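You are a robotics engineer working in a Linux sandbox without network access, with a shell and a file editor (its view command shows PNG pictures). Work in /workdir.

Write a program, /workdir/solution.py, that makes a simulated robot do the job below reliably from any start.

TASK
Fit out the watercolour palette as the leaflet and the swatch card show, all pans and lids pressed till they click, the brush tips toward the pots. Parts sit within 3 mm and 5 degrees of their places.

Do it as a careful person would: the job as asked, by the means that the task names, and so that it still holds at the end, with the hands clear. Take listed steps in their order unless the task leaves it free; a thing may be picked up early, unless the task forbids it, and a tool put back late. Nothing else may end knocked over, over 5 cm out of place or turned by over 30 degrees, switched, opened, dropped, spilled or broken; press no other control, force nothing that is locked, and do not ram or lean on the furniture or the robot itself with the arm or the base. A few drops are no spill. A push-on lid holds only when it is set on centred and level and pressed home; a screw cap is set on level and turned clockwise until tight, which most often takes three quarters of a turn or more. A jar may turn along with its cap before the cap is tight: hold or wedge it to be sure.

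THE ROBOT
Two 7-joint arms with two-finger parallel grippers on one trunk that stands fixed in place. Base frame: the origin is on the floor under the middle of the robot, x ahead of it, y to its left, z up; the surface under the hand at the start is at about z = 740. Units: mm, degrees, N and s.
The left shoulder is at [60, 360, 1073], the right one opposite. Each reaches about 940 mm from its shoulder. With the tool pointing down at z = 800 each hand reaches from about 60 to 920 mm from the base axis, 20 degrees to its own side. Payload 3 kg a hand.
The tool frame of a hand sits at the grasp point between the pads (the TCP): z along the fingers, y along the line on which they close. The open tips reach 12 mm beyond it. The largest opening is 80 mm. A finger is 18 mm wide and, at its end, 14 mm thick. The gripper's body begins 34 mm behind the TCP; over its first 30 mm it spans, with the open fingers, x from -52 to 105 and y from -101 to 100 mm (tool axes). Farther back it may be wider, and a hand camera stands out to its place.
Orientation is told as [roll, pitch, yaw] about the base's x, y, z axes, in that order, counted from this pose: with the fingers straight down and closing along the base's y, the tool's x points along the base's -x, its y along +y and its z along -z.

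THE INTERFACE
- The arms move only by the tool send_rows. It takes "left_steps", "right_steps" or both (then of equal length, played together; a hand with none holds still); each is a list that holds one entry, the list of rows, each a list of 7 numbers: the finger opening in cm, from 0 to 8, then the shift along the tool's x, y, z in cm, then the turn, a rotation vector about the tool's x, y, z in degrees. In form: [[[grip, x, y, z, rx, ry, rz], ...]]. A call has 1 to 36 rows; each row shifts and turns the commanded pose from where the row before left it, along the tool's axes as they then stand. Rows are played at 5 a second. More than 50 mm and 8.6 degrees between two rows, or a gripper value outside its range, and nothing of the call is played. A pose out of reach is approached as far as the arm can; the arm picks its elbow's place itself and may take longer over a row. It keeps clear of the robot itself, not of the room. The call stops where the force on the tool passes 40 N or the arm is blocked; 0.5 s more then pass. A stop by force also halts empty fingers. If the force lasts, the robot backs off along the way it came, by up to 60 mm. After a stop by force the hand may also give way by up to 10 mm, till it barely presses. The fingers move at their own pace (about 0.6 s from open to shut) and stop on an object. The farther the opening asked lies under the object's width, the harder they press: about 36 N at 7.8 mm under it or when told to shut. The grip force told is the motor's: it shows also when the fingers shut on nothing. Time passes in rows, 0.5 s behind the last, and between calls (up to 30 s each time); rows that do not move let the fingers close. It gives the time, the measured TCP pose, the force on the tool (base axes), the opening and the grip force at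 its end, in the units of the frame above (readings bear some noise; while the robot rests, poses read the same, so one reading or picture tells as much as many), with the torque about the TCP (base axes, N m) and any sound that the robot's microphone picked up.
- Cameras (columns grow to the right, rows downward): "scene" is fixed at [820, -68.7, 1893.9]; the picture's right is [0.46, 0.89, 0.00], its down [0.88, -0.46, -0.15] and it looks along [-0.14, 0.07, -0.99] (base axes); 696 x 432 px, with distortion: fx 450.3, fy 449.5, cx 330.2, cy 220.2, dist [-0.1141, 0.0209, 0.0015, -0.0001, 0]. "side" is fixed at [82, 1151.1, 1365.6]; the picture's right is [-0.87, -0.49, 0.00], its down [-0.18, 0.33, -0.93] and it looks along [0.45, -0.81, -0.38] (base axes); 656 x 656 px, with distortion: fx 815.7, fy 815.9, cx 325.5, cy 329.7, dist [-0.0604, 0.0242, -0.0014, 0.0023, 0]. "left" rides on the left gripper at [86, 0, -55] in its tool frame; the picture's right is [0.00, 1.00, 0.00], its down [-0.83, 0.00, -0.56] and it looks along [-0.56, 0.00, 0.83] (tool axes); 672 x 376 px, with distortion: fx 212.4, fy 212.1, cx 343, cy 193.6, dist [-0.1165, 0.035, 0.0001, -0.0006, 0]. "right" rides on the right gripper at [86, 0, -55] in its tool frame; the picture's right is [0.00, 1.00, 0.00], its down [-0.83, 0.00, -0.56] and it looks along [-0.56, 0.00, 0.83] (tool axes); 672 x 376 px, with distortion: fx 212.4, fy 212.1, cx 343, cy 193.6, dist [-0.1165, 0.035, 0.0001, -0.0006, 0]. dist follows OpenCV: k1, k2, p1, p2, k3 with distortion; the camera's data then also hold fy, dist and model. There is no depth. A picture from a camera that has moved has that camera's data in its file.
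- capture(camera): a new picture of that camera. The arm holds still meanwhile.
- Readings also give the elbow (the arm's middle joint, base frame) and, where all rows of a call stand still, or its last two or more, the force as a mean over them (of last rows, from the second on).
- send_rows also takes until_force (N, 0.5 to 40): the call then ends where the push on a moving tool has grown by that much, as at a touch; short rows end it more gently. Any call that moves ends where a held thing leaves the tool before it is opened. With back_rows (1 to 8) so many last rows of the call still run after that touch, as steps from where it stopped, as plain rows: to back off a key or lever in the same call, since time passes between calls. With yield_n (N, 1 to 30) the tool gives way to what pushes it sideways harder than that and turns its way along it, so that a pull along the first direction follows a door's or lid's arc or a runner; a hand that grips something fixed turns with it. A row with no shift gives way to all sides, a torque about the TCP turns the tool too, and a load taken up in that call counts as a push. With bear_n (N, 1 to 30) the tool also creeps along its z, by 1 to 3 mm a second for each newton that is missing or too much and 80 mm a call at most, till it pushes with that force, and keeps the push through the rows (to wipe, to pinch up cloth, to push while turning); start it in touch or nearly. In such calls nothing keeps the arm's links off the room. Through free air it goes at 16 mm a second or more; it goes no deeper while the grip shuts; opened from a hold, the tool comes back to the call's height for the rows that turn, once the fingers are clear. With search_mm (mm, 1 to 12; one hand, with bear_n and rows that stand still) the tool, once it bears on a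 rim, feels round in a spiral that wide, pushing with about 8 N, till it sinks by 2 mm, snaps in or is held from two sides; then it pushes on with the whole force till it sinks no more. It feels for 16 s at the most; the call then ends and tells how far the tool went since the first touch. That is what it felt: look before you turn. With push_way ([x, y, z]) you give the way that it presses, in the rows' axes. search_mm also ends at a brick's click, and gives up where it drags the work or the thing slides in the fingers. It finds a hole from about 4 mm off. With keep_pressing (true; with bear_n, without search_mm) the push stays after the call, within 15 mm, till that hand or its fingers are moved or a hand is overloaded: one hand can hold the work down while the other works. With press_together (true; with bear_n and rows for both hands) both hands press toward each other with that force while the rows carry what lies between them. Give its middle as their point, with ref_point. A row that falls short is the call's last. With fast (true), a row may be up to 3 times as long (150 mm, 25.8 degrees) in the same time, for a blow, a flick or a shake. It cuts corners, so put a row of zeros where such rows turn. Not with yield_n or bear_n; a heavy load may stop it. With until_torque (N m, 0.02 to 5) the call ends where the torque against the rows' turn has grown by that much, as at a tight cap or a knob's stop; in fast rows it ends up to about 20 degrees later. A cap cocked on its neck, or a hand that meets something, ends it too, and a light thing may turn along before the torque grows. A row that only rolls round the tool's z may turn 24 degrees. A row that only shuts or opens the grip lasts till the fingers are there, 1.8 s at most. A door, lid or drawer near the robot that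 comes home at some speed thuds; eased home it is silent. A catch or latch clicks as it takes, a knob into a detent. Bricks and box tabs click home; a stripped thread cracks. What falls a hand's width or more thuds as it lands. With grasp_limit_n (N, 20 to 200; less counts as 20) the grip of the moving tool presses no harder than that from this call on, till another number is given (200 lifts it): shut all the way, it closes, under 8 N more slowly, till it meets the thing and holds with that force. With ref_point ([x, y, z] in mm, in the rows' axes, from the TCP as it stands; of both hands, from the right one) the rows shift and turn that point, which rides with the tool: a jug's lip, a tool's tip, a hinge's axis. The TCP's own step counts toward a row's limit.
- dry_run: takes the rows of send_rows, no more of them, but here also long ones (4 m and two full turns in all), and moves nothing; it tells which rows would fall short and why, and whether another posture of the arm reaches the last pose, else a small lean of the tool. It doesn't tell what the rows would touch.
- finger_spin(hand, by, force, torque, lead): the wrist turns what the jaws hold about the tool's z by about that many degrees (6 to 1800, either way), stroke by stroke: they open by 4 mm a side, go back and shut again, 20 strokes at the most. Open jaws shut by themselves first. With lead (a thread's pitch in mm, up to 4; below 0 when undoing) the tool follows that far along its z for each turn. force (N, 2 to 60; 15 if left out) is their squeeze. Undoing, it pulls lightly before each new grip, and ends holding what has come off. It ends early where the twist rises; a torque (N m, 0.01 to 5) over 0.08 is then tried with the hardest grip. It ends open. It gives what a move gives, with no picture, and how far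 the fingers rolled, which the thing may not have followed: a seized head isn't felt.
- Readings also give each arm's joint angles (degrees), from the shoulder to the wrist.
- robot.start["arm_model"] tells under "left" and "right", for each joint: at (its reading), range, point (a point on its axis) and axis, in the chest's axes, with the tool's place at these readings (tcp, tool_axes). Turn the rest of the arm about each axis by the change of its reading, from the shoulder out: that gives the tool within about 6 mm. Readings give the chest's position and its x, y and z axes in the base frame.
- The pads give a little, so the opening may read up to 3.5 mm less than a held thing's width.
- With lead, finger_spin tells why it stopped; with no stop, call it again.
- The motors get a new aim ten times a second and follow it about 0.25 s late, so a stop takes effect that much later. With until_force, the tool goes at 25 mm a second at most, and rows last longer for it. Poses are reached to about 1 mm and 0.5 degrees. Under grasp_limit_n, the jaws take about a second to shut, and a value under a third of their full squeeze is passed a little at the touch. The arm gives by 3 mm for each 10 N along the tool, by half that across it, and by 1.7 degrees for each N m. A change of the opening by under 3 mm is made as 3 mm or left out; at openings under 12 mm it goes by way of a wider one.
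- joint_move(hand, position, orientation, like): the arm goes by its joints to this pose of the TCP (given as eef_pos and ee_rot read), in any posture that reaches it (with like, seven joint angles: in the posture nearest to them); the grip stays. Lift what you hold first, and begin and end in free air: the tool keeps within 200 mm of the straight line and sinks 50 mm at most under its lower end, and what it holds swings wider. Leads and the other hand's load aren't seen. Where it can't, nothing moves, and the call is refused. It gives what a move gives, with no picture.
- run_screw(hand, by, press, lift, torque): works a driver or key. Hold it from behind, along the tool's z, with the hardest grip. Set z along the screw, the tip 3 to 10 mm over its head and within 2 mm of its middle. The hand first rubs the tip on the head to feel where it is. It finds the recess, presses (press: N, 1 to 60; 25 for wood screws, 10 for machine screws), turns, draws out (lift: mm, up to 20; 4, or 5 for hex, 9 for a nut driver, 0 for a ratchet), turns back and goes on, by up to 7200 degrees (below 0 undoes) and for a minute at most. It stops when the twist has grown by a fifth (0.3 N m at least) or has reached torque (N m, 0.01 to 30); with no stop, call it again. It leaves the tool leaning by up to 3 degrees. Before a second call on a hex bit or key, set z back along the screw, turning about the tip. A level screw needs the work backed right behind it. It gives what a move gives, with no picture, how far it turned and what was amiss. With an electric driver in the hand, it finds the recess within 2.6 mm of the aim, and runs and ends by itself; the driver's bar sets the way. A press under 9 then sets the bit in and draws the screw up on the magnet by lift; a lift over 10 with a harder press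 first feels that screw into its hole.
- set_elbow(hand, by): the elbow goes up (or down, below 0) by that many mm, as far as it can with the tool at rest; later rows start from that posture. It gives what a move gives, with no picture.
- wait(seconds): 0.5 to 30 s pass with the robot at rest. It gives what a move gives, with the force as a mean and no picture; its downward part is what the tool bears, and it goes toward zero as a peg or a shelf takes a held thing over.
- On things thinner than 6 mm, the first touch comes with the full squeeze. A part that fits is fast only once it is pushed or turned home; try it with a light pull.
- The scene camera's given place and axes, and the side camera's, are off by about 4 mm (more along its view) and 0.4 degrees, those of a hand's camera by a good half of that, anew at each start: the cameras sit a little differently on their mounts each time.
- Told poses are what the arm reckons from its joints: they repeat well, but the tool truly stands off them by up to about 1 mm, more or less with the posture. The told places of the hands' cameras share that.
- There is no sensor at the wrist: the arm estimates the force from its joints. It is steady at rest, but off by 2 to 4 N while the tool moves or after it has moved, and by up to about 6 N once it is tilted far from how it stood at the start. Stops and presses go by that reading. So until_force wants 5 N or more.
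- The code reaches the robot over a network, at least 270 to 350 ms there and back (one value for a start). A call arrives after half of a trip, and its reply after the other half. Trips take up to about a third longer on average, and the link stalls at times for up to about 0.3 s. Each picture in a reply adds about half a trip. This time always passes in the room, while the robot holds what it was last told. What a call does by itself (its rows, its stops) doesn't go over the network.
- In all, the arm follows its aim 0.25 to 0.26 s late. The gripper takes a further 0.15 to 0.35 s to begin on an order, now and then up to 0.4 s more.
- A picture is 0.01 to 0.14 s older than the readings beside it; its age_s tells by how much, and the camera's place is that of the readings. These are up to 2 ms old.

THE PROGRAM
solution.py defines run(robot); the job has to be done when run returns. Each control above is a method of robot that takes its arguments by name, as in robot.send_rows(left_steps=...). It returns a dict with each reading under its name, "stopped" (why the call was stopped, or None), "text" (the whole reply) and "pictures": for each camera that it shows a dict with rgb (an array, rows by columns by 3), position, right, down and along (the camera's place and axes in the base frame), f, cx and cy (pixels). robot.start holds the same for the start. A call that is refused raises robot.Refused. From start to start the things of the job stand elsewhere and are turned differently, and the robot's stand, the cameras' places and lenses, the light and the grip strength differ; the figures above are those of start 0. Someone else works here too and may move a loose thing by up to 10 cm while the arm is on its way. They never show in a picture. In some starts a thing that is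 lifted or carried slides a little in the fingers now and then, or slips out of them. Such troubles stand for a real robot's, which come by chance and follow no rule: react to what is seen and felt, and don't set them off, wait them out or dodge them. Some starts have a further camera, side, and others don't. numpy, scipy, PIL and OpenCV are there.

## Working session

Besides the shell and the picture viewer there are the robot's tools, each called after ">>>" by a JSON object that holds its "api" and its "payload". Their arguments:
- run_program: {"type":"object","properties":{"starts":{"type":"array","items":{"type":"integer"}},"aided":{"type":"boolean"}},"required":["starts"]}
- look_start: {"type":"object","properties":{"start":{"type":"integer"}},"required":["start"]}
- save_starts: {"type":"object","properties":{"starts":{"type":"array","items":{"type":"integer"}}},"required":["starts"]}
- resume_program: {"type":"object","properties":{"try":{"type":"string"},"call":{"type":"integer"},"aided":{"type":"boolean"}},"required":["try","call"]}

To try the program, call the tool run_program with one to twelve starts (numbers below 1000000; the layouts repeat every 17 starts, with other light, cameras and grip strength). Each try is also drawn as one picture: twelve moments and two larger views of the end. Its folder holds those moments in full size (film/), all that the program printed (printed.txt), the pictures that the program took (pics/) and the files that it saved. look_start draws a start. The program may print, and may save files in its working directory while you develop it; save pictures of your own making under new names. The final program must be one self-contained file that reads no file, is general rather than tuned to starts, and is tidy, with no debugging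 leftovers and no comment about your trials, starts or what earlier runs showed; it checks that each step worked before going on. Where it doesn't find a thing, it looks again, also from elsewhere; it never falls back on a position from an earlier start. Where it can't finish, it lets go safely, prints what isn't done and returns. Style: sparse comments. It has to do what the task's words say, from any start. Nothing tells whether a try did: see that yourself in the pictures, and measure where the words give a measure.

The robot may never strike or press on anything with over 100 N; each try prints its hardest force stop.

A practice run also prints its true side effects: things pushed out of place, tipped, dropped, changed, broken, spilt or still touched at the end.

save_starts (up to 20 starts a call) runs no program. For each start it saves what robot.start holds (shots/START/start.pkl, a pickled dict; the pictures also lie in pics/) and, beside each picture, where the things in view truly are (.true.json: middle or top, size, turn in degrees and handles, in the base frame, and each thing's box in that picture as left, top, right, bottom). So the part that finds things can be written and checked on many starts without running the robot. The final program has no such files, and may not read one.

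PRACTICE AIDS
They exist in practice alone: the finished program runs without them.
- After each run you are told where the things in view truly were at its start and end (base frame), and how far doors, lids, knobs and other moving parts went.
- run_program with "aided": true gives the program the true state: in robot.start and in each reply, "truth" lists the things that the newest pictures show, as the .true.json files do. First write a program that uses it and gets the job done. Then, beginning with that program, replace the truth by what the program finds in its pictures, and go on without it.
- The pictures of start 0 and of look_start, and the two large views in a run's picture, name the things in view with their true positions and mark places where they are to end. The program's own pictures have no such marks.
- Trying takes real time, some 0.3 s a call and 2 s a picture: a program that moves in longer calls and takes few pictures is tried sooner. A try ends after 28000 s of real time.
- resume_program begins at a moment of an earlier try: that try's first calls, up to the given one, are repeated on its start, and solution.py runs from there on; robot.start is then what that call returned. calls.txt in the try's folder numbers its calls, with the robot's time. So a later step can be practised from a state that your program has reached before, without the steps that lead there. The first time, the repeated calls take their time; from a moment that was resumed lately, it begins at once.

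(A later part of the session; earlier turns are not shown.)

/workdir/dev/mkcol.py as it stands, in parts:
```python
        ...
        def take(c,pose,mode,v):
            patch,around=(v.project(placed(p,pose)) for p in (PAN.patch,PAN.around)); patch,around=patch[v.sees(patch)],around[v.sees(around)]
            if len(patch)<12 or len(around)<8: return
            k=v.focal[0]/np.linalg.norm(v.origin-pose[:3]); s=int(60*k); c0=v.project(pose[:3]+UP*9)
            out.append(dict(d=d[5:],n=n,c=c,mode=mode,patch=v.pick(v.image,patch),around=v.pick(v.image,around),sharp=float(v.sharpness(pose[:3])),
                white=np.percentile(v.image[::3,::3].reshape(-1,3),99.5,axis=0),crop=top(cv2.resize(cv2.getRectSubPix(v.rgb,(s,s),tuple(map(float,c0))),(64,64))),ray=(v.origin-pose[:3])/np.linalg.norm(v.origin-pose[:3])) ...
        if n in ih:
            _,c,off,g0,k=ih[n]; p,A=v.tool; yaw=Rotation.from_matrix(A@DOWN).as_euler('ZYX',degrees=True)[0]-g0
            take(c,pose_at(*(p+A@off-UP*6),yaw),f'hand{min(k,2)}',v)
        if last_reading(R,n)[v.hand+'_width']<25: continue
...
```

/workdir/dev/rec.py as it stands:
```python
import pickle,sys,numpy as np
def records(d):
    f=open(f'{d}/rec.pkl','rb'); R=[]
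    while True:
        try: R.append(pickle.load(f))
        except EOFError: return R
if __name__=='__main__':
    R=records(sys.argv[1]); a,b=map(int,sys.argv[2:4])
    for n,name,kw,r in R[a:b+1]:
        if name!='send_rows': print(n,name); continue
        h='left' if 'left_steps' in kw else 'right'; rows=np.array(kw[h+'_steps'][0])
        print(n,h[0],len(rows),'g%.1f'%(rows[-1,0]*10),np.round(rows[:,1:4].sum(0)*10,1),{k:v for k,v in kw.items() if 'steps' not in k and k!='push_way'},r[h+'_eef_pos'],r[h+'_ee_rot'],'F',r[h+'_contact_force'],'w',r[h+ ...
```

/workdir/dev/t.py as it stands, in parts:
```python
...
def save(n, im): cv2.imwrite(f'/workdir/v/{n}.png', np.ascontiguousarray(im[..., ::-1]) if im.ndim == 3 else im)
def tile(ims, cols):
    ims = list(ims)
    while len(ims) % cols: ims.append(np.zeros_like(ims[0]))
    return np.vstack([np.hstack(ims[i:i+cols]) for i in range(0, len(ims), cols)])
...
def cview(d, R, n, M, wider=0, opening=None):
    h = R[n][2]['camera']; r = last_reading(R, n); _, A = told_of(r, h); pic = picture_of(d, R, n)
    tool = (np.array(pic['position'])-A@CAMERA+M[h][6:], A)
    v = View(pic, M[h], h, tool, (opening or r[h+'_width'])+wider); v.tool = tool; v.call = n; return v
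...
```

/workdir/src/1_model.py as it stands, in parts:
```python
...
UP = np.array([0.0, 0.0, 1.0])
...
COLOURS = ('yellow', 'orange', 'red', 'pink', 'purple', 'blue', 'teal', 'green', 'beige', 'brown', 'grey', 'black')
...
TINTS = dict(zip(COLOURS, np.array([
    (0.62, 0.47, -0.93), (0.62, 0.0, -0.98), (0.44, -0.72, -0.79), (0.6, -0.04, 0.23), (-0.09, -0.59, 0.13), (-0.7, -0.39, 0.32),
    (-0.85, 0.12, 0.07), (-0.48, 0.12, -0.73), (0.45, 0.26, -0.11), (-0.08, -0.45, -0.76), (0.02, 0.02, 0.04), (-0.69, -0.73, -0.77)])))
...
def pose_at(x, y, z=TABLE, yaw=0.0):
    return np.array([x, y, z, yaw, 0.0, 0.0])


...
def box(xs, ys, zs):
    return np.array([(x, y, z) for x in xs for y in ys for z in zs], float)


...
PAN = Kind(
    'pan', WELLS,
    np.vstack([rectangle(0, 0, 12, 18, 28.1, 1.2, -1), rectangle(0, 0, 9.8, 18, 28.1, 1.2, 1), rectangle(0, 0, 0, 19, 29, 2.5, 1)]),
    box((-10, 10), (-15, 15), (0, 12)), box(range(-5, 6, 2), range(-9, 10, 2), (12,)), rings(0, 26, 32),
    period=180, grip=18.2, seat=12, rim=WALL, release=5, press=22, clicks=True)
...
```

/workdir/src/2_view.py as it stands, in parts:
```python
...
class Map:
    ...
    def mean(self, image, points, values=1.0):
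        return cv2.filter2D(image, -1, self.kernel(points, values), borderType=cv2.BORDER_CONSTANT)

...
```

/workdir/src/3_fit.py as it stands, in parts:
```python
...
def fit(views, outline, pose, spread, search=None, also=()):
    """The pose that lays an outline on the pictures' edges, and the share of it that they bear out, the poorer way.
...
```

View /workdir/v/a.png

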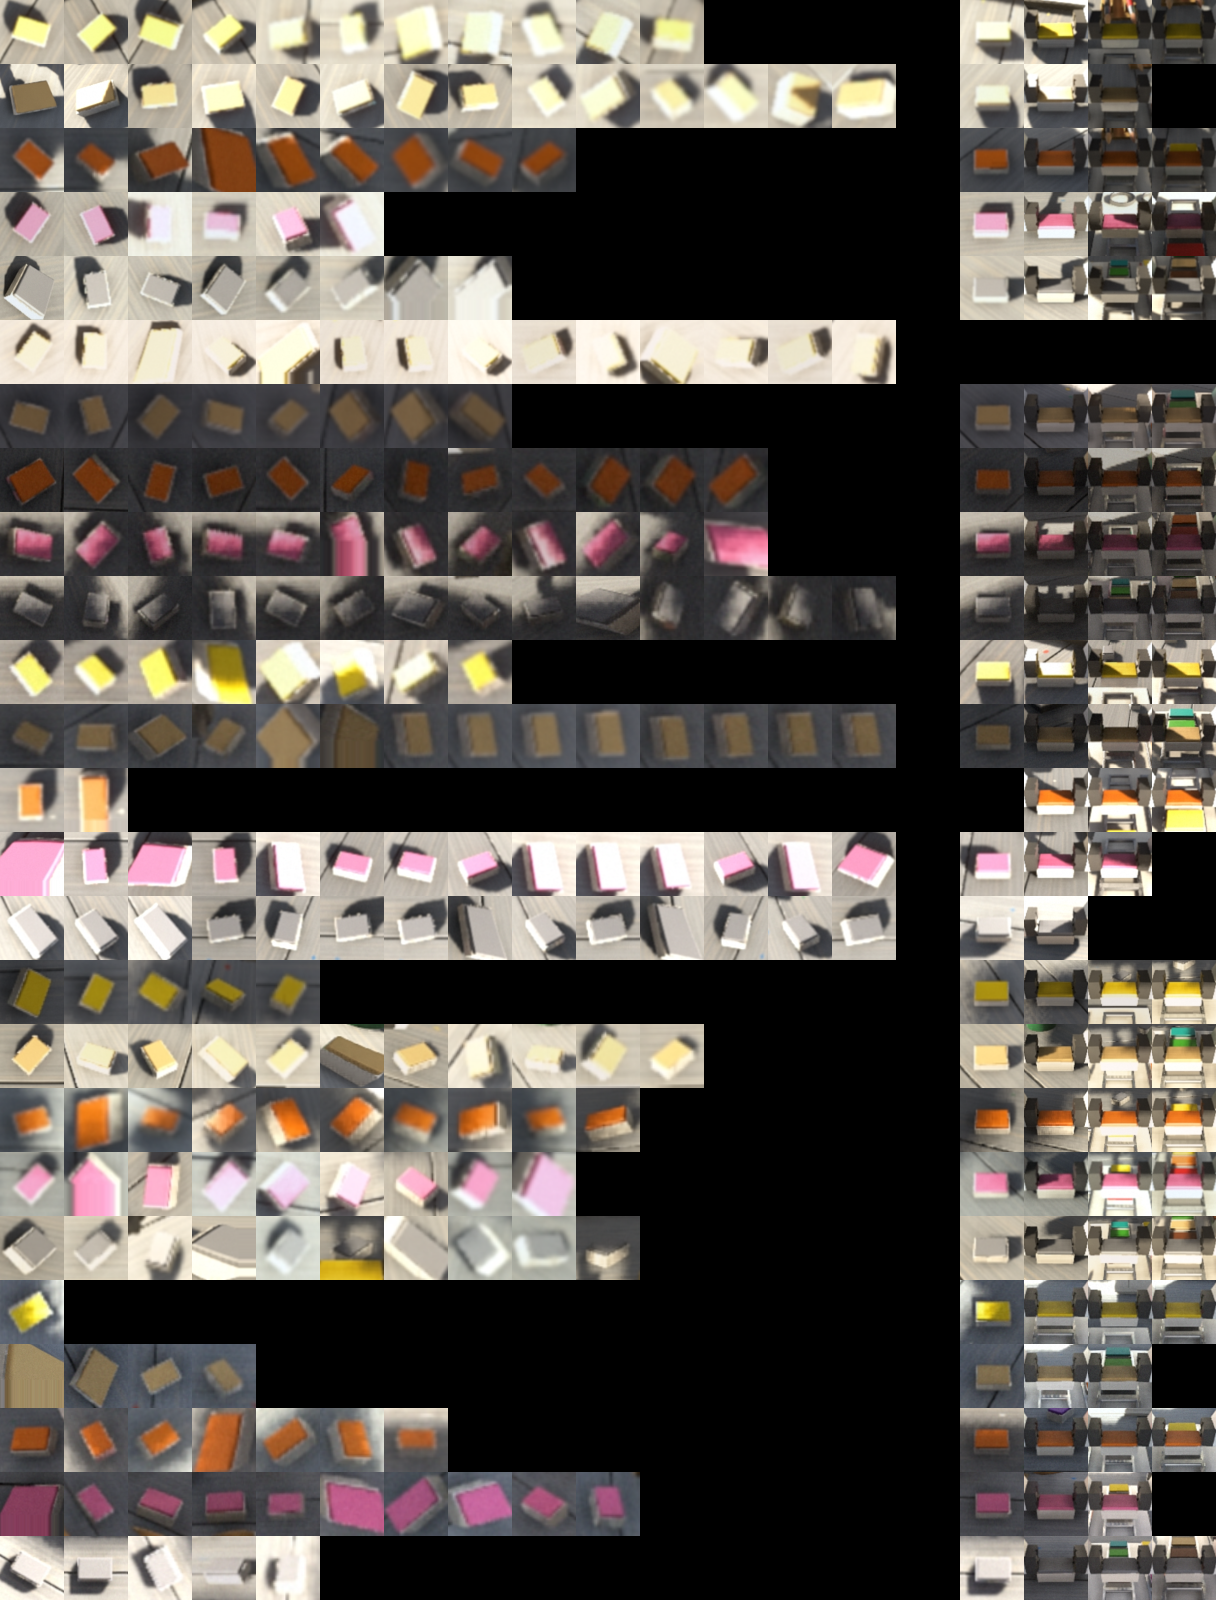

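```bash
cd /workdir; cat > /tmp/t17.py <<'E'
exec(open('/workdir/dev/t.py').read())
C=pickle.load(open('/tmp/col.pkl','rb'))
def ch(l): return np.array([l[0]-l[1],l[1]-l[2]])
print('TINTS',{c:ch(t).round(2).tolist() for c,t in TINTS.items()})
for mode in ('hand0',):
  for c in COLOURS:
    X=[x for x in C if x['c']==c and x['mode']==mode]; F=[];lv=[]
    for x in X:
        p=x['patch']; p=p[np.argsort(p.sum(1))[:len(p)//3]]; m=np.median(p,0); t=np.median(np.log(x['around']+14),0)
        F.append(ch(np.log(m+14)-t)); lv.append(m.max())
    F=np.array(F); print(mode,c,len(X),'R-G',np.percentile(F[:,0],[0,10,50,90,100]),'G-B',np.percentile(F[:,1],[0,10,50,90,100]),'lvl',np.percentile(lv,[0,50,100]).round())
def cost(x):
    colour,table=np.median(x['patch'],0),np.log(x['around']+14)
    uneven, glare = table.mean(1).std(), np.clip((colour.max() - 150) / 80, 0, 1)
    tints, wash = PAN.tints[:, None], np.geomspace(0.1, 1.4, 30)[:, None]
    off = np.log(colour + 14) - np.median(table, 0) - wash * (tints + 0.5 * (1 - wash) * (tints.max(2, keepdims=True) > 0.3))
    misfit = (3 * off.var(2) / (0.05 + 0.15 * uneven + 0.04 * glare) ** 2 + 2 * np.log1p((off.mean(2) / (0.1 + uneven)) ** 2) + (np.log(wash[:, 0]) / (0.2 + 0.8 * glare)) ** 2)
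    return 3 * np.log1p(misfit.min(1) / 3)
import collections
for mode in ('table','hover','hand0'):
    X=[x for x in C if x['mode']==mode]; print(mode,len(X),collections.Counter((x['c'],COLOURS[cost(x).argmin()]) for x in X if COLOURS[cost(x).argmin()]!=x['c']).most_common())
for c in ('yellow','beige','orange'):
    print(c)
    X=[x for x in C if x['c']==c and x['mode'] in('table','hover') and np.median(x['patch'],0).max()>190]
    for x in sorted(X,key=lambda x:np.median(x['around']))[::max(1,len(X)//14)]:
        m,t=np.median(x['patch'],0),np.median(x['around'],0); print('  ',x['d'],m.round(),t.round(),x['white'].round(),ch(np.log(m+14)-np.log(t+14)),cost(x)[[0,1,8,10]])
E
python /tmp/t17.py
```

```text
TINTS {'yellow': [0.15, 1.4], 'orange': [0.62, 0.98], 'red': [1.16, 0.07], 'pink': [0.64, -0.27], 'purple': [0.5, -0.72], 'blue': [-0.31, -0.71], 'teal': [-0.97, 0.05], 'green': [-0.6, 0.85], 'beige': [0.19, 0.37], 'brown': [0.37, 0.31], 'grey': [0.0, -0.02], 'black': [0.04, 0.04]}
hand0 yellow 22 R-G [-0.01  0.08  0.13  0.17  0.18] G-B [0.14 0.43 0.87 1.35 1.59] lvl [ 43. 122. 255.]
hand0 orange 19 R-G [0.39 0.44 0.54 0.59 0.61] G-B [0.41 0.44 0.66 0.82 1.01] lvl [ 54. 128. 228.]
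hand0 red 29 R-G [0.02 0.51 1.01 1.14 1.28] G-B [-0.09 -0.03  0.06  0.13  0.25] lvl [ 52.  94. 254.]
hand0 pink 18 R-G [0.38 0.45 0.55 0.6  0.61] G-B [-0.37 -0.35 -0.25 -0.16 -0.11] lvl [ 61.  97. 235.]
hand0 purple 18 R-G [0.27 0.3  0.44 0.53 0.57] G-B [-0.8  -0.75 -0.67 -0.45 -0.43] lvl [ 28.  57. 127.]
hand0 blue 17 R-G [-0.4  -0.29 -0.08  0.01  0.05] G-B [-0.76 -0.68 -0.4  -0.08  0.05] lvl [ 42. 111. 240.]
hand0 teal 18 R-G [-1.02 -0.96 -0.72 -0.54 -0.5 ] G-B [-0.11 -0.1   0.01  0.06  0.07] lvl [ 24.  61. 150.]
hand0 green 16 R-G [-0.66 -0.62 -0.49 -0.28 -0.23] G-B [0.48 0.54 0.66 0.89 1.  ] lvl [ 43.  68. 226.]
hand0 beige 16 R-G [-0.01  0.06  0.15  0.18  0.19] G-B [-0.02  0.2   0.28  0.32  0.37] lvl [ 58.  93. 255.]
hand0 brown 18 R-G [0.1  0.23 0.32 0.43 0.45] G-B [0.07 0.09 0.2  0.32 0.38] lvl [ 33.  50. 121.]
hand0 grey 16 R-G [-0.03 -0.03 -0.01  0.03  0.03] G-B [-0.13 -0.11 -0.06  0.04  0.06] lvl [ 37.  55. 189.]
hand0 black 18 R-G [-0.01  0.    0.07  0.1   0.11] G-B [-0.06 -0.03  0.03  0.17  0.21] lvl [  9.  33. 254.]
table 2226 [(('yellow', 'grey'), 72), (('pink', 'grey'), 28), (('orange', 'beige'), 22), (('beige', 'grey'), 19), (('teal', 'grey'), 13), (('pink', 'purple'), 12), (('yellow', 'beige'), 11), (('brown', 'beige'), 10), (('blue', 'grey'), 10), (('green', 'grey'), 8), (('purple', 'grey'), 6), (('brown', 'grey'), 4), (('red', 'brown'), 4), (('red', 'beige'), 3), (('black', 'grey'), 2), (('grey', 'black'), 2), (('beige', 'brown'), 1), (('brown', 'black'), 1), (('orange', 'brown'), 1), (('grey', 'blue'), 1)]
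hover 187 [(('yellow', 'beige'), 3), (('red', 'brown'), 3), (('beige', 'grey'), 3), (('yellow', 'grey'), 2), (('orange', 'beige'), 1), (('pink', 'purple'), 1), (('black', 'grey'), 1), (('black', 'beige'), 1)]
hand0 225 [(('black', 'beige'), 5), (('yellow', 'beige'), 4), (('blue', 'grey'), 4), (('orange', 'brown'), 3), (('yellow', 'grey'), 3), (('red', 'brown'), 2), (('beige', 'grey'), 2), (('brown', 'black'), 2), (('red', 'grey'), 1), (('orange', 'beige'), 1), (('blue', 'beige'), 1), (('beige', 'brown'), 1), (('grey', 'black'), 1), (('black', 'grey'), 1), (('brown', 'beige'), 1)]
yellow
   013_start6 [205. 178.  23.] [76. 81. 90.] [255. 255. 255.] [0.19 1.73] [ 0.89  5.49  9.24 11.85]
   016_start22 [226. 197.  40.] [127. 124. 116.] [223. 219. 216.] [0.1  1.31] [ 0.24  4.13  6.53 10.12]
   015_start0 [252. 244.  93.] [134. 136. 135.] [249. 245. 231.] [0.04 0.87] [0.47 2.77 2.79 7.41]
   016_start22 [255. 255. 246.] [161. 157. 150.] [254. 249. 241.] [-0.02 -0.01] [3.8  3.79 2.4  1.42]
   018_start26 [254. 252.  99.] [175. 166. 153.] [255. 255. 255.] [-0.04  0.78] [0.73 2.72 2.25 6.47]
   014_start18 [254. 254. 134.] [188. 181. 167.] [255. 255. 255.] [-0.04  0.52] [1.06 1.98 1.12 4.19]
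   014_start18 [254. 254. 161.] [194. 188. 173.] [255. 255. 255.] [-0.03  0.35] [1.51 1.94 0.75 2.71]
   018_start25 [254. 254. 140.] [193. 193. 185.] [255. 255. 255.] [-0.    0.52] [1.2  2.58 2.13 6.31]
   014_start18 [240. 241. 209.] [216. 205. 191.] [242. 243. 247.] [-0.05  0.07] [2.9  2.94 1.58 0.3 ]
   018_start25 [239. 246. 209.] [209. 212. 205.] [242. 248. 255.] [-0.01  0.12] [2.71 2.81 1.52 1.19]
   019_start30 [236. 229. 202.] [231. 221. 207.] [245. 238. 234.] [-0.02  0.06] [3.27 3.21 2.38 0.33]
   019_start30 [239. 233. 206.] [235. 225. 210.] [246. 236. 226.] [-0.02  0.05] [3.1  3.06 1.98 0.23]
   019_start30 [245. 238. 210.] [241. 230. 215.] [250. 243. 236.] [-0.02  0.05] [3.16 3.11 2.12 0.27]
   019_start30 [251. 244. 215.] [246. 235. 221.] [255. 250. 244.] [-0.02  0.06] [3.29 3.23 2.48 0.38]
   019_start30 [255. 252. 223.] [254. 243. 228.] [255. 253. 248.] [-0.03  0.05] [3.16 3.14 2.08 0.22]
   019_start30 [255. 255. 247.] [255. 255. 251.] [255. 255. 255.] [0.   0.01] [3.65 3.51 2.88 0.22]
beige
   014_start18 [255. 247. 164.] [65. 70. 71.] [255. 255. 255.] [0.09 0.4 ] [1.9  2.01 1.14 3.06]
   017_start24 [224. 188. 119.] [126. 129. 126.] [255. 255. 254.] [0.18 0.4 ] [1.65 1.41 0.16 5.22]
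   016_start22 [240. 207. 138.] [139. 135. 132.] [254. 250. 246.] [0.11 0.35] [1.61 1.72 0.22 4.14]
   018_start28 [241. 203. 136.] [155. 148. 140.] [250. 252. 253.] [0.12 0.32] [1.38 1.32 0.08 3.05]
   018_start25 [229. 208. 140.] [152. 156. 152.] [235. 242. 245.] [0.12 0.34] [1.55 1.64 0.2  4.84]
   018_start29 [241. 205. 128.] [175. 168. 150.] [252. 243. 233.] [0.11 0.33] [1.43 1.4  0.62 4.4 ]
   018_start25 [230. 214. 149.] [166. 168. 166.] [232. 237. 243.] [0.08 0.32] [1.46 1.65 0.6  4.19]
   016_start22 [248. 222. 152.] [178. 175. 163.] [232. 221. 210.] [0.09 0.29] [1.63 1.71 0.48 3.92]
   014_start18 [254. 234. 150.] [191. 185. 171.] [255. 255. 255.] [0.05 0.34] [1.28 1.39 0.29 2.28]
   014_start20 [255. 242. 164.] [195. 187. 171.] [255. 255. 255.] [0.01 0.28] [1.67 1.9  0.59 2.32]
   017_start24 [254. 254. 183.] [187. 190. 186.] [255. 255. 255.] [0.02 0.29] [1.71 2.04 0.6  3.03]
   015_start0 [239. 230. 176.] [204. 203. 190.] [218. 218. 211.] [0.03 0.18] [2.16 2.15 1.32 2.11]
   018_start29 [251. 241. 176.] [214. 205. 185.] [255. 252. 248.] [-0.   0.2] [2.12 2.25 1.09 1.77]
   014_start18 [255. 254. 223.] [220. 213. 196.] [255. 255. 255.] [-0.03  0.05] [2.73 2.71 1.34 0.16]
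   014_start18 [254. 254. 234.] [231. 226. 210.] [255. 255. 255.] [-0.02  0.01] [2.94 2.9  1.58 0.06]
   014_start18 [254. 254. 238.] [253. 252. 235.] [255. 255. 255.] [-0.01 -0.  ] [2.95 2.87 1.65 0.01]
orange
   018_start29 [200.  99.  28.] [78. 74. 75.] [255. 255. 255.] [0.6 1. ] [ 4.    0.66  6.85 10.7 ]
   018_start29 [193. 100.  27.] [112.  96.  94.] [242. 251. 253.] [0.47 1.  ] [2.84 0.62 5.79 9.97]
   013_start5 [209. 107.  39.] [109. 110. 120.] [225. 220. 229.] [0.62 0.92] [ 5.8   0.1   7.79 11.93]
   013_start5 [220. 113.  35.] [116. 117. 130.] [230. 224. 230.] [0.62 1.04] [ 5.56  0.14  8.42 12.1 ]
   013_start5 [230. 120.  44.] [119. 120. 133.] [228. 218. 221.] [0.61 0.93] [ 5.25  0.04  7.21 11.3 ]
   013_start5 [240. 127.  47.] [121. 122. 136.] [222. 203. 209.] [0.6  0.94] [ 4.88  0.08  7.02 11.13]
   016_start22 [237. 126.  33.] [131. 131. 124.] [252. 254. 251.] [0.58 1.04] [ 3.61  0.25  6.38 10.08]
   017_start24 [221. 145.  82.] [128. 133. 131.] [229. 232. 236.] [0.43 0.49] [2.86 0.56 0.98 7.06]
   016_start22 [237. 132.  41.] [137. 136. 129.] [243. 244. 240.] [0.54 0.93] [3.5  0.31 5.51 9.7 ]
   016_start22 [246. 140.  51.] [143. 142. 135.] [255. 255. 253.] [0.52 0.82] [3.33 0.23 4.41 9.08]
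   017_start24 [218. 182. 125.] [164. 170. 168.] [221. 224. 228.] [0.2  0.34] [1.95 1.19 0.55 4.7 ]
   019_start26 [255. 166.  73.] [184. 178. 168.] [255. 255. 255.] [0.37 0.67] [2.15 0.54 1.55 7.15]
   014_start18 [254. 176.  94.] [195. 183. 169.] [255. 255. 255.] [0.29 0.49] [3.25 1.59 0.78 7.55]
   019_start26 [255. 189.  88.] [206. 198. 187.] [255. 255. 255.] [0.25 0.63] [1.61 0.97 0.73 6.44]
   014_start18 [255. 231. 168.] [239. 225. 208.] [255. 255. 255.] [0.04 0.22] [1.94 1.91 1.01 1.77]
```

```bash
cd /workdir; cat > dev/col.py <<'E'
exec(open('/workdir/dev/t.py').read())
import collections
C=pickle.load(open('/tmp/col.pkl','rb'))
def old(x):
    colour,table=np.median(x['patch'],0),np.log(x['around']+14)
    uneven, glare = table.mean(1).std(), np.clip((colour.max() - 150) / 80, 0, 1)
    tints, wash = PAN.tints[:, None], np.geomspace(0.1, 1.4, 30)[:, None]
    off = np.log(colour + 14) - np.median(table, 0) - wash * (tints + 0.5 * (1 - wash) * (tints.max(2, keepdims=True) > 0.3))
    misfit = (3 * off.var(2) / (0.05 + 0.15 * uneven + 0.04 * glare) ** 2 + 2 * np.log1p((off.mean(2) / (0.1 + uneven)) ** 2) + (np.log(wash[:, 0]) / (0.2 + 0.8 * glare)) ** 2)
    return min(x['sharp'],1),3 * np.log1p(misfit.min(1) / 3)
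def confusions(f,modes=('table','hover','hand0','hand1')):
    for mode in modes:
        X=[x for x in C if x['mode']==mode]; K=[f(x)[1] for x in X]
        bad=[(x['c'],COLOURS[k.argmin()]) for x,k in zip(X,K) if k[COLOURS.index(x['c'])]>k.min()+1]
        print(mode,len(X),len(bad),collections.Counter(bad).most_common(8))
def pair_margins(f,hand):
    """Margins of swapping two pans, with the looks that are at hand when the earlier one is about to go in."""
    out=[]
    for d in sorted({x['d'] for x in C}):
        S={};H={}
        for c in COLOURS:
            X=[x for x in C if x['d']==d and x['c']==c]; T=[x for x in X if x['mode']=='table']
            if not T: continue
            n1=min(x['n'] for x in C if x['d']==d and x['mode'] in('hover','hand0')) if any(x['d']==d and x['mode']=='hand0' for x in C) else 60
            T=sorted([x for x in T if x['n']<n1] or T,key=lambda x:-x['sharp'])[:4]
            avg=lambda L:sum(w*k for w,k in L)/sum(w for w,_ in L)
            L=[f(x) for x in T]; S[c]=avg(L)
            H[c]=avg(L+[f(x) for m in hand for x in [x for x in X if x['mode']==m][:1]])
        for i,a in enumerate(COLOURS):
            for j,b in enumerate(COLOURS):
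                if i<j and a in S and b in S: out.append((H[a][j]+S[b][i]-H[a][i]-S[b][j],d,a,b))
    out.sort(); print(hand,'n<1',sum(o[0]<1 for o in out),'n<3',sum(o[0]<3 for o in out),[(round(float(o[0]),1),o[1][-2:],o[2],o[3]) for o in out[:9]])
E
cat > /tmp/t18.py <<'E'
exec(open('/workdir/dev/col.py').read())
confusions(old); pair_margins(old,()); pair_margins(old,('hover',)); pair_margins(old,('hover','hand0','hand1'))
X=[x for x in C if x['mode'] in('hand0','hand1') and old(x)[1][COLOURS.index(x['c'])]>old(x)[1].min()+1]
ims=[]
for x in X:
    im=cv2.resize(x['crop'],(128,128)); cv2.putText(im,x['c']+x['mode'][-1]+' '+x['d'][-2:],(2,120),0,.45,(255,0,0)); ims.append(im)
save('a',tile(ims,14))
E
python /tmp/t18.py
```

```text
table 2226 138 [(('yellow', 'grey'), 72), (('pink', 'grey'), 16), (('beige', 'grey'), 13), (('teal', 'grey'), 10), (('blue', 'grey'), 9), (('green', 'grey'), 6), (('brown', 'grey'), 4), (('purple', 'grey'), 3)]
hover 187 5 [(('beige', 'grey'), 3), (('yellow', 'grey'), 2)]
hand0 225 17 [(('black', 'beige'), 4), (('yellow', 'grey'), 3), (('yellow', 'beige'), 2), (('blue', 'grey'), 2), (('orange', 'brown'), 2), (('red', 'grey'), 1), (('blue', 'beige'), 1), (('beige', 'grey'), 1)]
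hand1 201 21 [(('orange', 'brown'), 5), (('blue', 'grey'), 4), (('red', 'brown'), 3), (('green', 'beige'), 2), (('beige', 'black'), 2), (('yellow', 'beige'), 1), (('teal', 'grey'), 1), (('pink', 'grey'), 1)]
() n<1 3 n<3 17 [(0.5, '20', 'yellow', 'beige'), (0.5, '18', 'yellow', 'beige'), (0.7, '18', 'orange', 'beige'), (1.0, '18', 'yellow', 'orange'), (1.2, '25', 'orange', 'beige'), (1.6, '25', 'yellow', 'beige'), (1.9, '26', 'yellow', 'orange'), (2.0, '22', 'yellow', 'beige'), (2.2, '18', 'beige', 'grey')]
('hover',) n<1 3 n<3 17 [(0.3, '20', 'yellow', 'beige'), (0.6, '18', 'yellow', 'beige'), (0.7, '18', 'orange', 'beige'), (1.1, '18', 'yellow', 'orange'), (1.3, '25', 'orange', 'beige'), (1.4, '25', 'yellow', 'beige'), (1.8, '26', 'yellow', 'orange'), (2.1, '18', 'beige', 'grey'), (2.1, '25', 'yellow', 'orange')]
('hover', 'hand0', 'hand1') n<1 0 n<3 18 [(1.1, '20', 'yellow', 'beige'), (1.6, '25', 'yellow', 'beige'), (1.6, '18', 'yellow', 'orange'), (1.7, '26', 'yellow', 'orange'), (1.7, '18', 'yellow', 'beige'), (2.2, '25', 'yellow', 'orange'), (2.2, '18', 'orange', 'beige'), (2.2, '18', 'beige', 'brown'), (2.3, '26', 'yellow', 'orange')]
```

View /workdir/v/a.png

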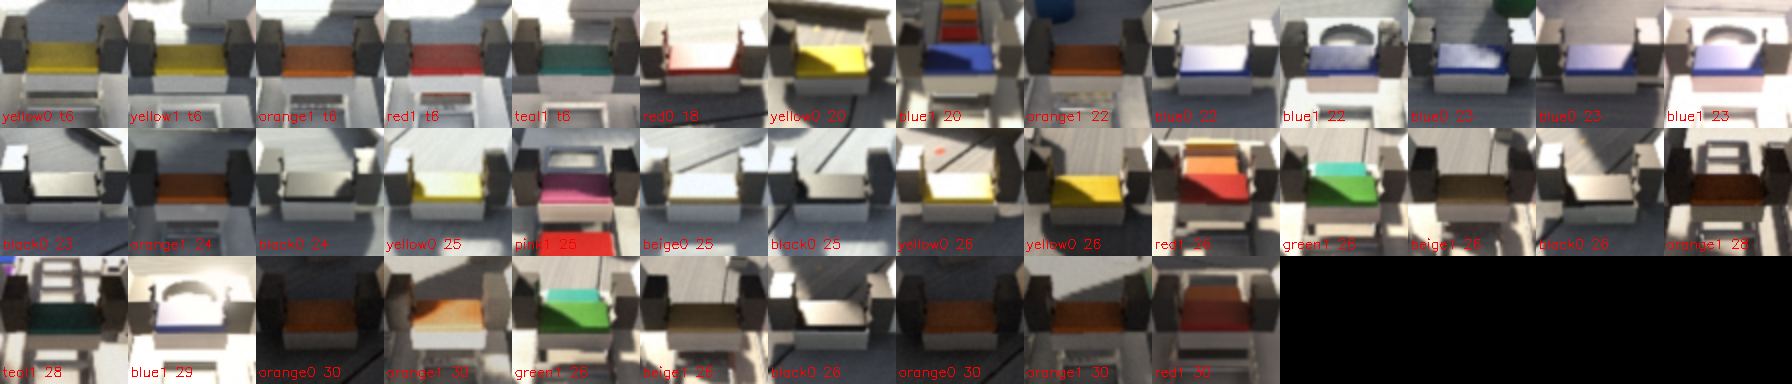

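```bash
cd /workdir; python - <<'E'
s=open('/workdir/dev/mkcol.py').read()
s=s.replace("for p in (PAN.patch,PAN.around))","for p in (HELD if mode.startswith('hand') else PAN.patch,PAN.around))").replace("out=[]\n","out=[]; HELD=np.vstack([box(range(-5,6,2),range(-9,10,2),(12,)),box((-9,9),range(-9,10,2),(7,8,9,10,11,12))])\n")
s=s.replace("take(c,pose_at(*(p+A@off-UP*6),yaw),","q=pose_at(*(p+A@off-UP*6),yaw); q2,sh=fit([cview(d,R,n,M,8)],PAN.outline,q,(1.5,1.5,0,0,0,0),(5,5,0)); take(c,q2,")
open('/workdir/dev/mkcol.py','w').write(s)
E
python dev/mkcol.py | tail -1; cat > /tmp/t19.py <<'E'
exec(open('/workdir/dev/col.py').read())
def ch(l): return np.array([l[0]-l[1],l[1]-l[2]])
def vivid(x,k=6):
    t=np.median(np.log(x['around']+14),0); p=np.log(x['patch']+14)-t; return np.median(p[np.argsort(-p.var(1))[:len(p)//k]],0)
for mode in ('hand0','hand1'):
  for c in COLOURS:
    F=np.array([ch(vivid(x)) for x in C if x['c']==c and x['mode']==mode]); print(mode,c,len(F),'R-G',np.percentile(F[:,0],[0,10,50,90,100]),'G-B',np.percentile(F[:,1],[0,10,50,90,100]),ch(TINTS[c]))
E
python /tmp/t19.py
```

```text
runs/019_start30 3005
hand0 yellow 22 R-G [0.06 0.1  0.15 0.17 0.19] G-B [0.55 0.85 1.11 1.34 1.65] [0.15 1.4 ]
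hand0 orange 19 R-G [0.42 0.5  0.58 0.61 0.67] G-B [0.63 0.65 0.85 1.07 1.08] [0.62 0.98]
hand0 red 29 R-G [-0.64  0.4   1.09  1.22  1.32] G-B [-0.12 -0.02  0.08  0.14  0.21] [1.16 0.07]
hand0 pink 18 R-G [0.45 0.5  0.6  0.65 0.66] G-B [-0.29 -0.28 -0.26 -0.19 -0.15] [ 0.64 -0.27]
hand0 purple 18 R-G [0.37 0.42 0.49 0.56 0.6 ] G-B [-0.83 -0.8  -0.75 -0.57 -0.49] [ 0.5  -0.72]
hand0 blue 17 R-G [-0.43 -0.34 -0.21 -0.11 -0.07] G-B [-0.77 -0.73 -0.6  -0.39 -0.33] [-0.31 -0.71]
hand0 teal 18 R-G [-1.09 -1.05 -0.96 -0.66 -0.63] G-B [-0.09 -0.06  0.04  0.06  0.07] [-0.97  0.05]
hand0 green 16 R-G [-0.69 -0.68 -0.58 -0.48 -0.42] G-B [0.52 0.67 0.76 0.96 1.02] [-0.6   0.85]
hand0 beige 16 R-G [0.09 0.11 0.18 0.2  0.22] G-B [0.15 0.29 0.36 0.43 0.45] [0.19 0.37]
hand0 brown 18 R-G [-0.36  0.3   0.38  0.45  0.47] G-B [-0.24  0.19  0.26  0.34  0.41] [0.37 0.31]
hand0 grey 16 R-G [-0.03 -0.03  0.04  0.07  0.08] G-B [-0.14 -0.11  0.03  0.08  0.11] [ 0.   -0.02]
hand0 black 18 R-G [-0.05 -0.04  0.07  0.1   0.14] G-B [-0.14 -0.08  0.1   0.19  0.22] [0.04 0.04]
hand1 yellow 20 R-G [0.02 0.09 0.13 0.15 0.17] G-B [0.75 0.85 1.18 1.49 1.53] [0.15 1.4 ]
hand1 orange 18 R-G [0.41 0.46 0.55 0.61 0.64] G-B [0.54 0.67 0.74 0.93 1.02] [0.62 0.98]
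hand1 red 25 R-G [-0.72 -0.65  0.98  1.14  1.16] G-B [-0.12 -0.04  0.04  0.1   0.14] [1.16 0.07]
hand1 pink 15 R-G [-0.93  0.47  0.57  0.61  0.64] G-B [-0.38 -0.32 -0.28 -0.19  0.25] [ 0.64 -0.27]
hand1 purple 16 R-G [0.27 0.33 0.46 0.54 0.61] G-B [-0.8  -0.79 -0.67 -0.59 -0.54] [ 0.5  -0.72]
hand1 blue 15 R-G [-0.41 -0.32 -0.21 -0.08  0.  ] G-B [-0.79 -0.74 -0.68 -0.4  -0.21] [-0.31 -0.71]
hand1 teal 16 R-G [-1.03 -0.99 -0.8  -0.61 -0.47] G-B [-0.15 -0.02  0.02  0.04  0.05] [-0.97  0.05]
hand1 green 16 R-G [-0.7  -0.63 -0.56  0.04  0.56] G-B [-0.51  0.03  0.71  0.83  0.88] [-0.6   0.85]
hand1 beige 16 R-G [0.07 0.12 0.15 0.19 0.21] G-B [0.24 0.28 0.31 0.38 0.41] [0.19 0.37]
hand1 brown 16 R-G [0.29 0.3  0.34 0.43 0.44] G-B [0.2  0.21 0.25 0.42 0.43] [0.37 0.31]
hand1 grey 13 R-G [-0.12 -0.09 -0.04  0.03  0.05] G-B [-0.15 -0.13 -0.08  0.1   0.11] [ 0.   -0.02]
hand1 black 15 R-G [-0.06  0.01  0.04  0.16  0.29] G-B [-0.18 -0.13  0.07  0.11  0.16] [0.04 0.04]
```

```bash
cd /workdir; cat >> /tmp/t19.py <<'E'
print('----'); ims=[]
for x in C:
    if x['mode'] in('hand0','hand1'):
        f=ch(vivid(x)); t=ch(TINTS[x['c']]); w=np.clip(f@t/(t@t+1e-3),.5,1.2)
        if np.linalg.norm(f-w*t)>.22: print(x['d'],x['n'],x['c'],x['mode'],f); im=cv2.resize(x['crop'],(128,128)); cv2.putText(im,x['c']+x['mode'][-1]+' '+x['d'][-2:],(2,120),0,.45,(255,0,0)); ims.append(im)
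save('a',tile(ims,10))
E
python /tmp/t19.py | sed -n '/----/,$p'
```

```text
----
018_start25 164 pink hand1 [-0.93  0.25]
018_start26 634 red hand1 [-0.7   0.01]
018_start26 655 red hand0 [-0.64 -0.1 ]
018_start26 732 red hand1 [-0.68 -0.05]
018_start26 757 red hand1 [-0.72  0.03]
018_start26 783 red hand1 [-0.59 -0.12]
018_start26 930 green hand1 [ 0.56 -0.48]
018_start26 1019 black hand1 [0.29 0.1 ]
018_start26 1539 red hand0 [-0.52 -0.12]
018_start28 123 red hand0 [-0.58  0.03]
018_start28 274 brown hand0 [-0.36 -0.24]
019_start26 233 green hand1 [ 0.51 -0.51]
```

```bash
cd /workdir; sed -i 's/white=np.percentile/grey=np.median(v.log[::8,::8],(0,1)),white=np.percentile/' dev/mkcol.py; python dev/mkcol.py | tail -1; cat > /tmp/t20.py <<'E'
exec(open('/workdir/dev/col.py').read())
def ch(l): return np.array([l[0]-l[1],l[1]-l[2]])
def vivid(x,k=6):
    p=np.log(x['patch']+14)-x['grey']; return np.median(p[np.argsort(-p.var(1))[:len(p)//k]],0)
for c in COLOURS:
    F=np.array([ch(vivid(x)) for x in C if x['c']==c and x['mode']=='hand0']); print(c,len(F),'R-G',np.percentile(F[:,0],[0,10,50,90,100]),'G-B',np.percentile(F[:,1],[0,10,50,90,100]),ch(TINTS[c]))
def mk(wh,gl,tol):
    def f(x):
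        if x['mode'].startswith('hand'):
            wash=np.geomspace(.4,1.3,12)[:,None]
            m=3*(vivid(x)-wash*PAN.tints[:,None]).var(2)/tol**2+(np.log(wash[:,0]/.9)/.3)**2
            return wh,3*np.log1p(m.min(1)/3)
        w,k=old(x); return w*(1-gl*np.clip((np.median(x['patch'],0).max()-150)/80,0,1)),k
    return f
for a in ((1.5,0,.08),(1.5,.7,.08),(1,.7,.08),(1.5,.7,.12)):
    print(a); f=mk(*a); confusions(f,('hand0',)); pair_margins(f,('hover',)); pair_margins(f,('hover','hand0'))
E
python /tmp/t20.py
```

```text
runs/019_start30 3005
yellow 22 R-G [0.07 0.11 0.17 0.23 0.26] G-B [0.63 0.84 1.21 1.36 1.69] [0.15 1.4 ]
orange 19 R-G [0.52 0.55 0.61 0.63 0.65] G-B [0.61 0.65 0.86 1.08 1.09] [0.62 0.98]
red 29 R-G [0.62 0.86 1.13 1.26 1.36] G-B [-0.05  0.03  0.09  0.15  0.22] [1.16 0.07]
pink 18 R-G [0.57 0.58 0.63 0.66 0.66] G-B [-0.37 -0.34 -0.27 -0.19 -0.18] [ 0.64 -0.27]
purple 18 R-G [0.39 0.41 0.49 0.58 0.6 ] G-B [-0.82 -0.81 -0.74 -0.61 -0.57] [ 0.5  -0.72]
blue 17 R-G [-0.42 -0.32 -0.24 -0.14 -0.12] G-B [-0.8  -0.77 -0.69 -0.55 -0.49] [-0.31 -0.71]
teal 18 R-G [-1.09 -1.05 -0.95 -0.68 -0.64] G-B [-0.08 -0.05  0.05  0.07  0.1 ] [-0.97  0.05]
green 16 R-G [-0.68 -0.67 -0.57 -0.48 -0.44] G-B [0.58 0.72 0.78 0.97 1.03] [-0.6   0.85]
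beige 16 R-G [0.13 0.15 0.18 0.22 0.29] G-B [0.18 0.27 0.37 0.4  0.47] [0.19 0.37]
brown 18 R-G [0.3  0.32 0.38 0.45 0.47] G-B [0.15 0.19 0.24 0.35 0.42] [0.37 0.31]
grey 16 R-G [-0.04 -0.03  0.04  0.07  0.08] G-B [-0.14 -0.12  0.05  0.1   0.13] [ 0.   -0.02]
black 18 R-G [-0.06 -0.05  0.04  0.09  0.13] G-B [-0.22 -0.09 -0.03  0.16  0.25] [0.04 0.04]
(1.5, 0, 0.08)
hand0 225 12 [(('black', 'grey'), 6), (('grey', 'black'), 4), (('black', 'beige'), 2)]
('hover',) n<1 3 n<3 17 [(0.3, '20', 'yellow', 'beige'), (0.6, '18', 'yellow', 'beige'), (0.7, '18', 'orange', 'beige'), (1.1, '18', 'yellow', 'orange'), (1.3, '25', 'orange', 'beige'), (1.4, '25', 'yellow', 'beige'), (1.8, '26', 'yellow', 'orange'), (2.1, '18', 'beige', 'grey'), (2.1, '25', 'yellow', 'orange')]
('hover', 'hand0') n<1 0 n<3 17 [(1.5, '25', 'yellow', 'beige'), (2.2, '25', 'yellow', 'orange'), (2.4, '26', 'yellow', 'orange'), (2.4, '26', 'grey', 'black'), (2.5, '20', 'yellow', 'beige'), (2.5, '18', 'yellow', 'orange'), (2.5, '18', 'beige', 'brown'), (2.6, '20', 'grey', 'black'), (2.7, '30', 'grey', 'black')]
(1.5, 0.7, 0.08)
hand0 225 12 [(('black', 'grey'), 6), (('grey', 'black'), 4), (('black', 'beige'), 2)]
('hover',) n<1 3 n<3 15 [(0.3, '20', 'yellow', 'beige'), (0.6, '18', 'yellow', 'beige'), (0.7, '18', 'orange', 'beige'), (1.1, '18', 'yellow', 'orange'), (1.3, '25', 'orange', 'beige'), (1.4, '25', 'yellow', 'beige'), (1.8, '26', 'yellow', 'orange'), (2.1, '18', 'beige', 'grey'), (2.1, '25', 'yellow', 'orange')]
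('hover', 'hand0') n<1 0 n<3 12 [(1.7, '25', 'yellow', 'beige'), (1.9, '26', 'grey', 'black'), (2.2, '25', 'yellow', 'orange'), (2.3, '20', 'grey', 'black'), (2.5, '26', 'yellow', 'orange'), (2.7, '18', 'beige', 'brown'), (2.7, '30', 'grey', 'black'), (2.8, '30', 'grey', 'black'), (2.8, '25', 'grey', 'black')]
(1, 0.7, 0.08)
hand0 225 12 [(('black', 'grey'), 6), (('grey', 'black'), 4), (('black', 'beige'), 2)]
('hover',) n<1 3 n<3 15 [(0.3, '20', 'yellow', 'beige'), (0.6, '18', 'yellow', 'beige'), (0.7, '18', 'orange', 'beige'), (1.1, '18', 'yellow', 'orange'), (1.3, '25', 'orange', 'beige'), (1.4, '25', 'yellow', 'beige'), (1.8, '26', 'yellow', 'orange'), (2.1, '18', 'beige', 'grey'), (2.1, '25', 'yellow', 'orange')]
('hover', 'hand0') n<1 0 n<3 11 [(1.6, '25', 'yellow', 'beige'), (2.2, '26', 'grey', 'black'), (2.2, '25', 'yellow', 'orange'), (2.5, '20', 'grey', 'black'), (2.6, '18', 'beige', 'brown'), (2.6, '26', 'yellow', 'orange'), (2.9, '30', 'grey', 'black'), (2.9, '30', 'yellow', 'grey'), (3.0, '30', 'grey', 'black')]
(1.5, 0.7, 0.12)
hand0 225 1 [(('black', 'beige'), 1)]
('hover',) n<1 3 n<3 15 [(0.3, '20', 'yellow', 'beige'), (0.6, '18', 'yellow', 'beige'), (0.7, '18', 'orange', 'beige'), (1.1, '18', 'yellow', 'orange'), (1.3, '25', 'orange', 'beige'), (1.4, '25', 'yellow', 'beige'), (1.8, '26', 'yellow', 'orange'), (2.1, '18', 'beige', 'grey'), (2.1, '25', 'yellow', 'orange')]
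('hover', 'hand0') n<1 0 n<3 12 [(1.5, '25', 'yellow', 'beige'), (2.0, '25', 'yellow', 'orange'), (2.1, '26', 'grey', 'black'), (2.3, '26', 'yellow', 'orange'), (2.4, '18', 'beige', 'brown'), (2.5, '20', 'grey', 'black'), (2.8, '18', 'grey', 'black'), (2.8, '28', 'beige', 'brown'), (2.8, '30', 'grey', 'black')]
```

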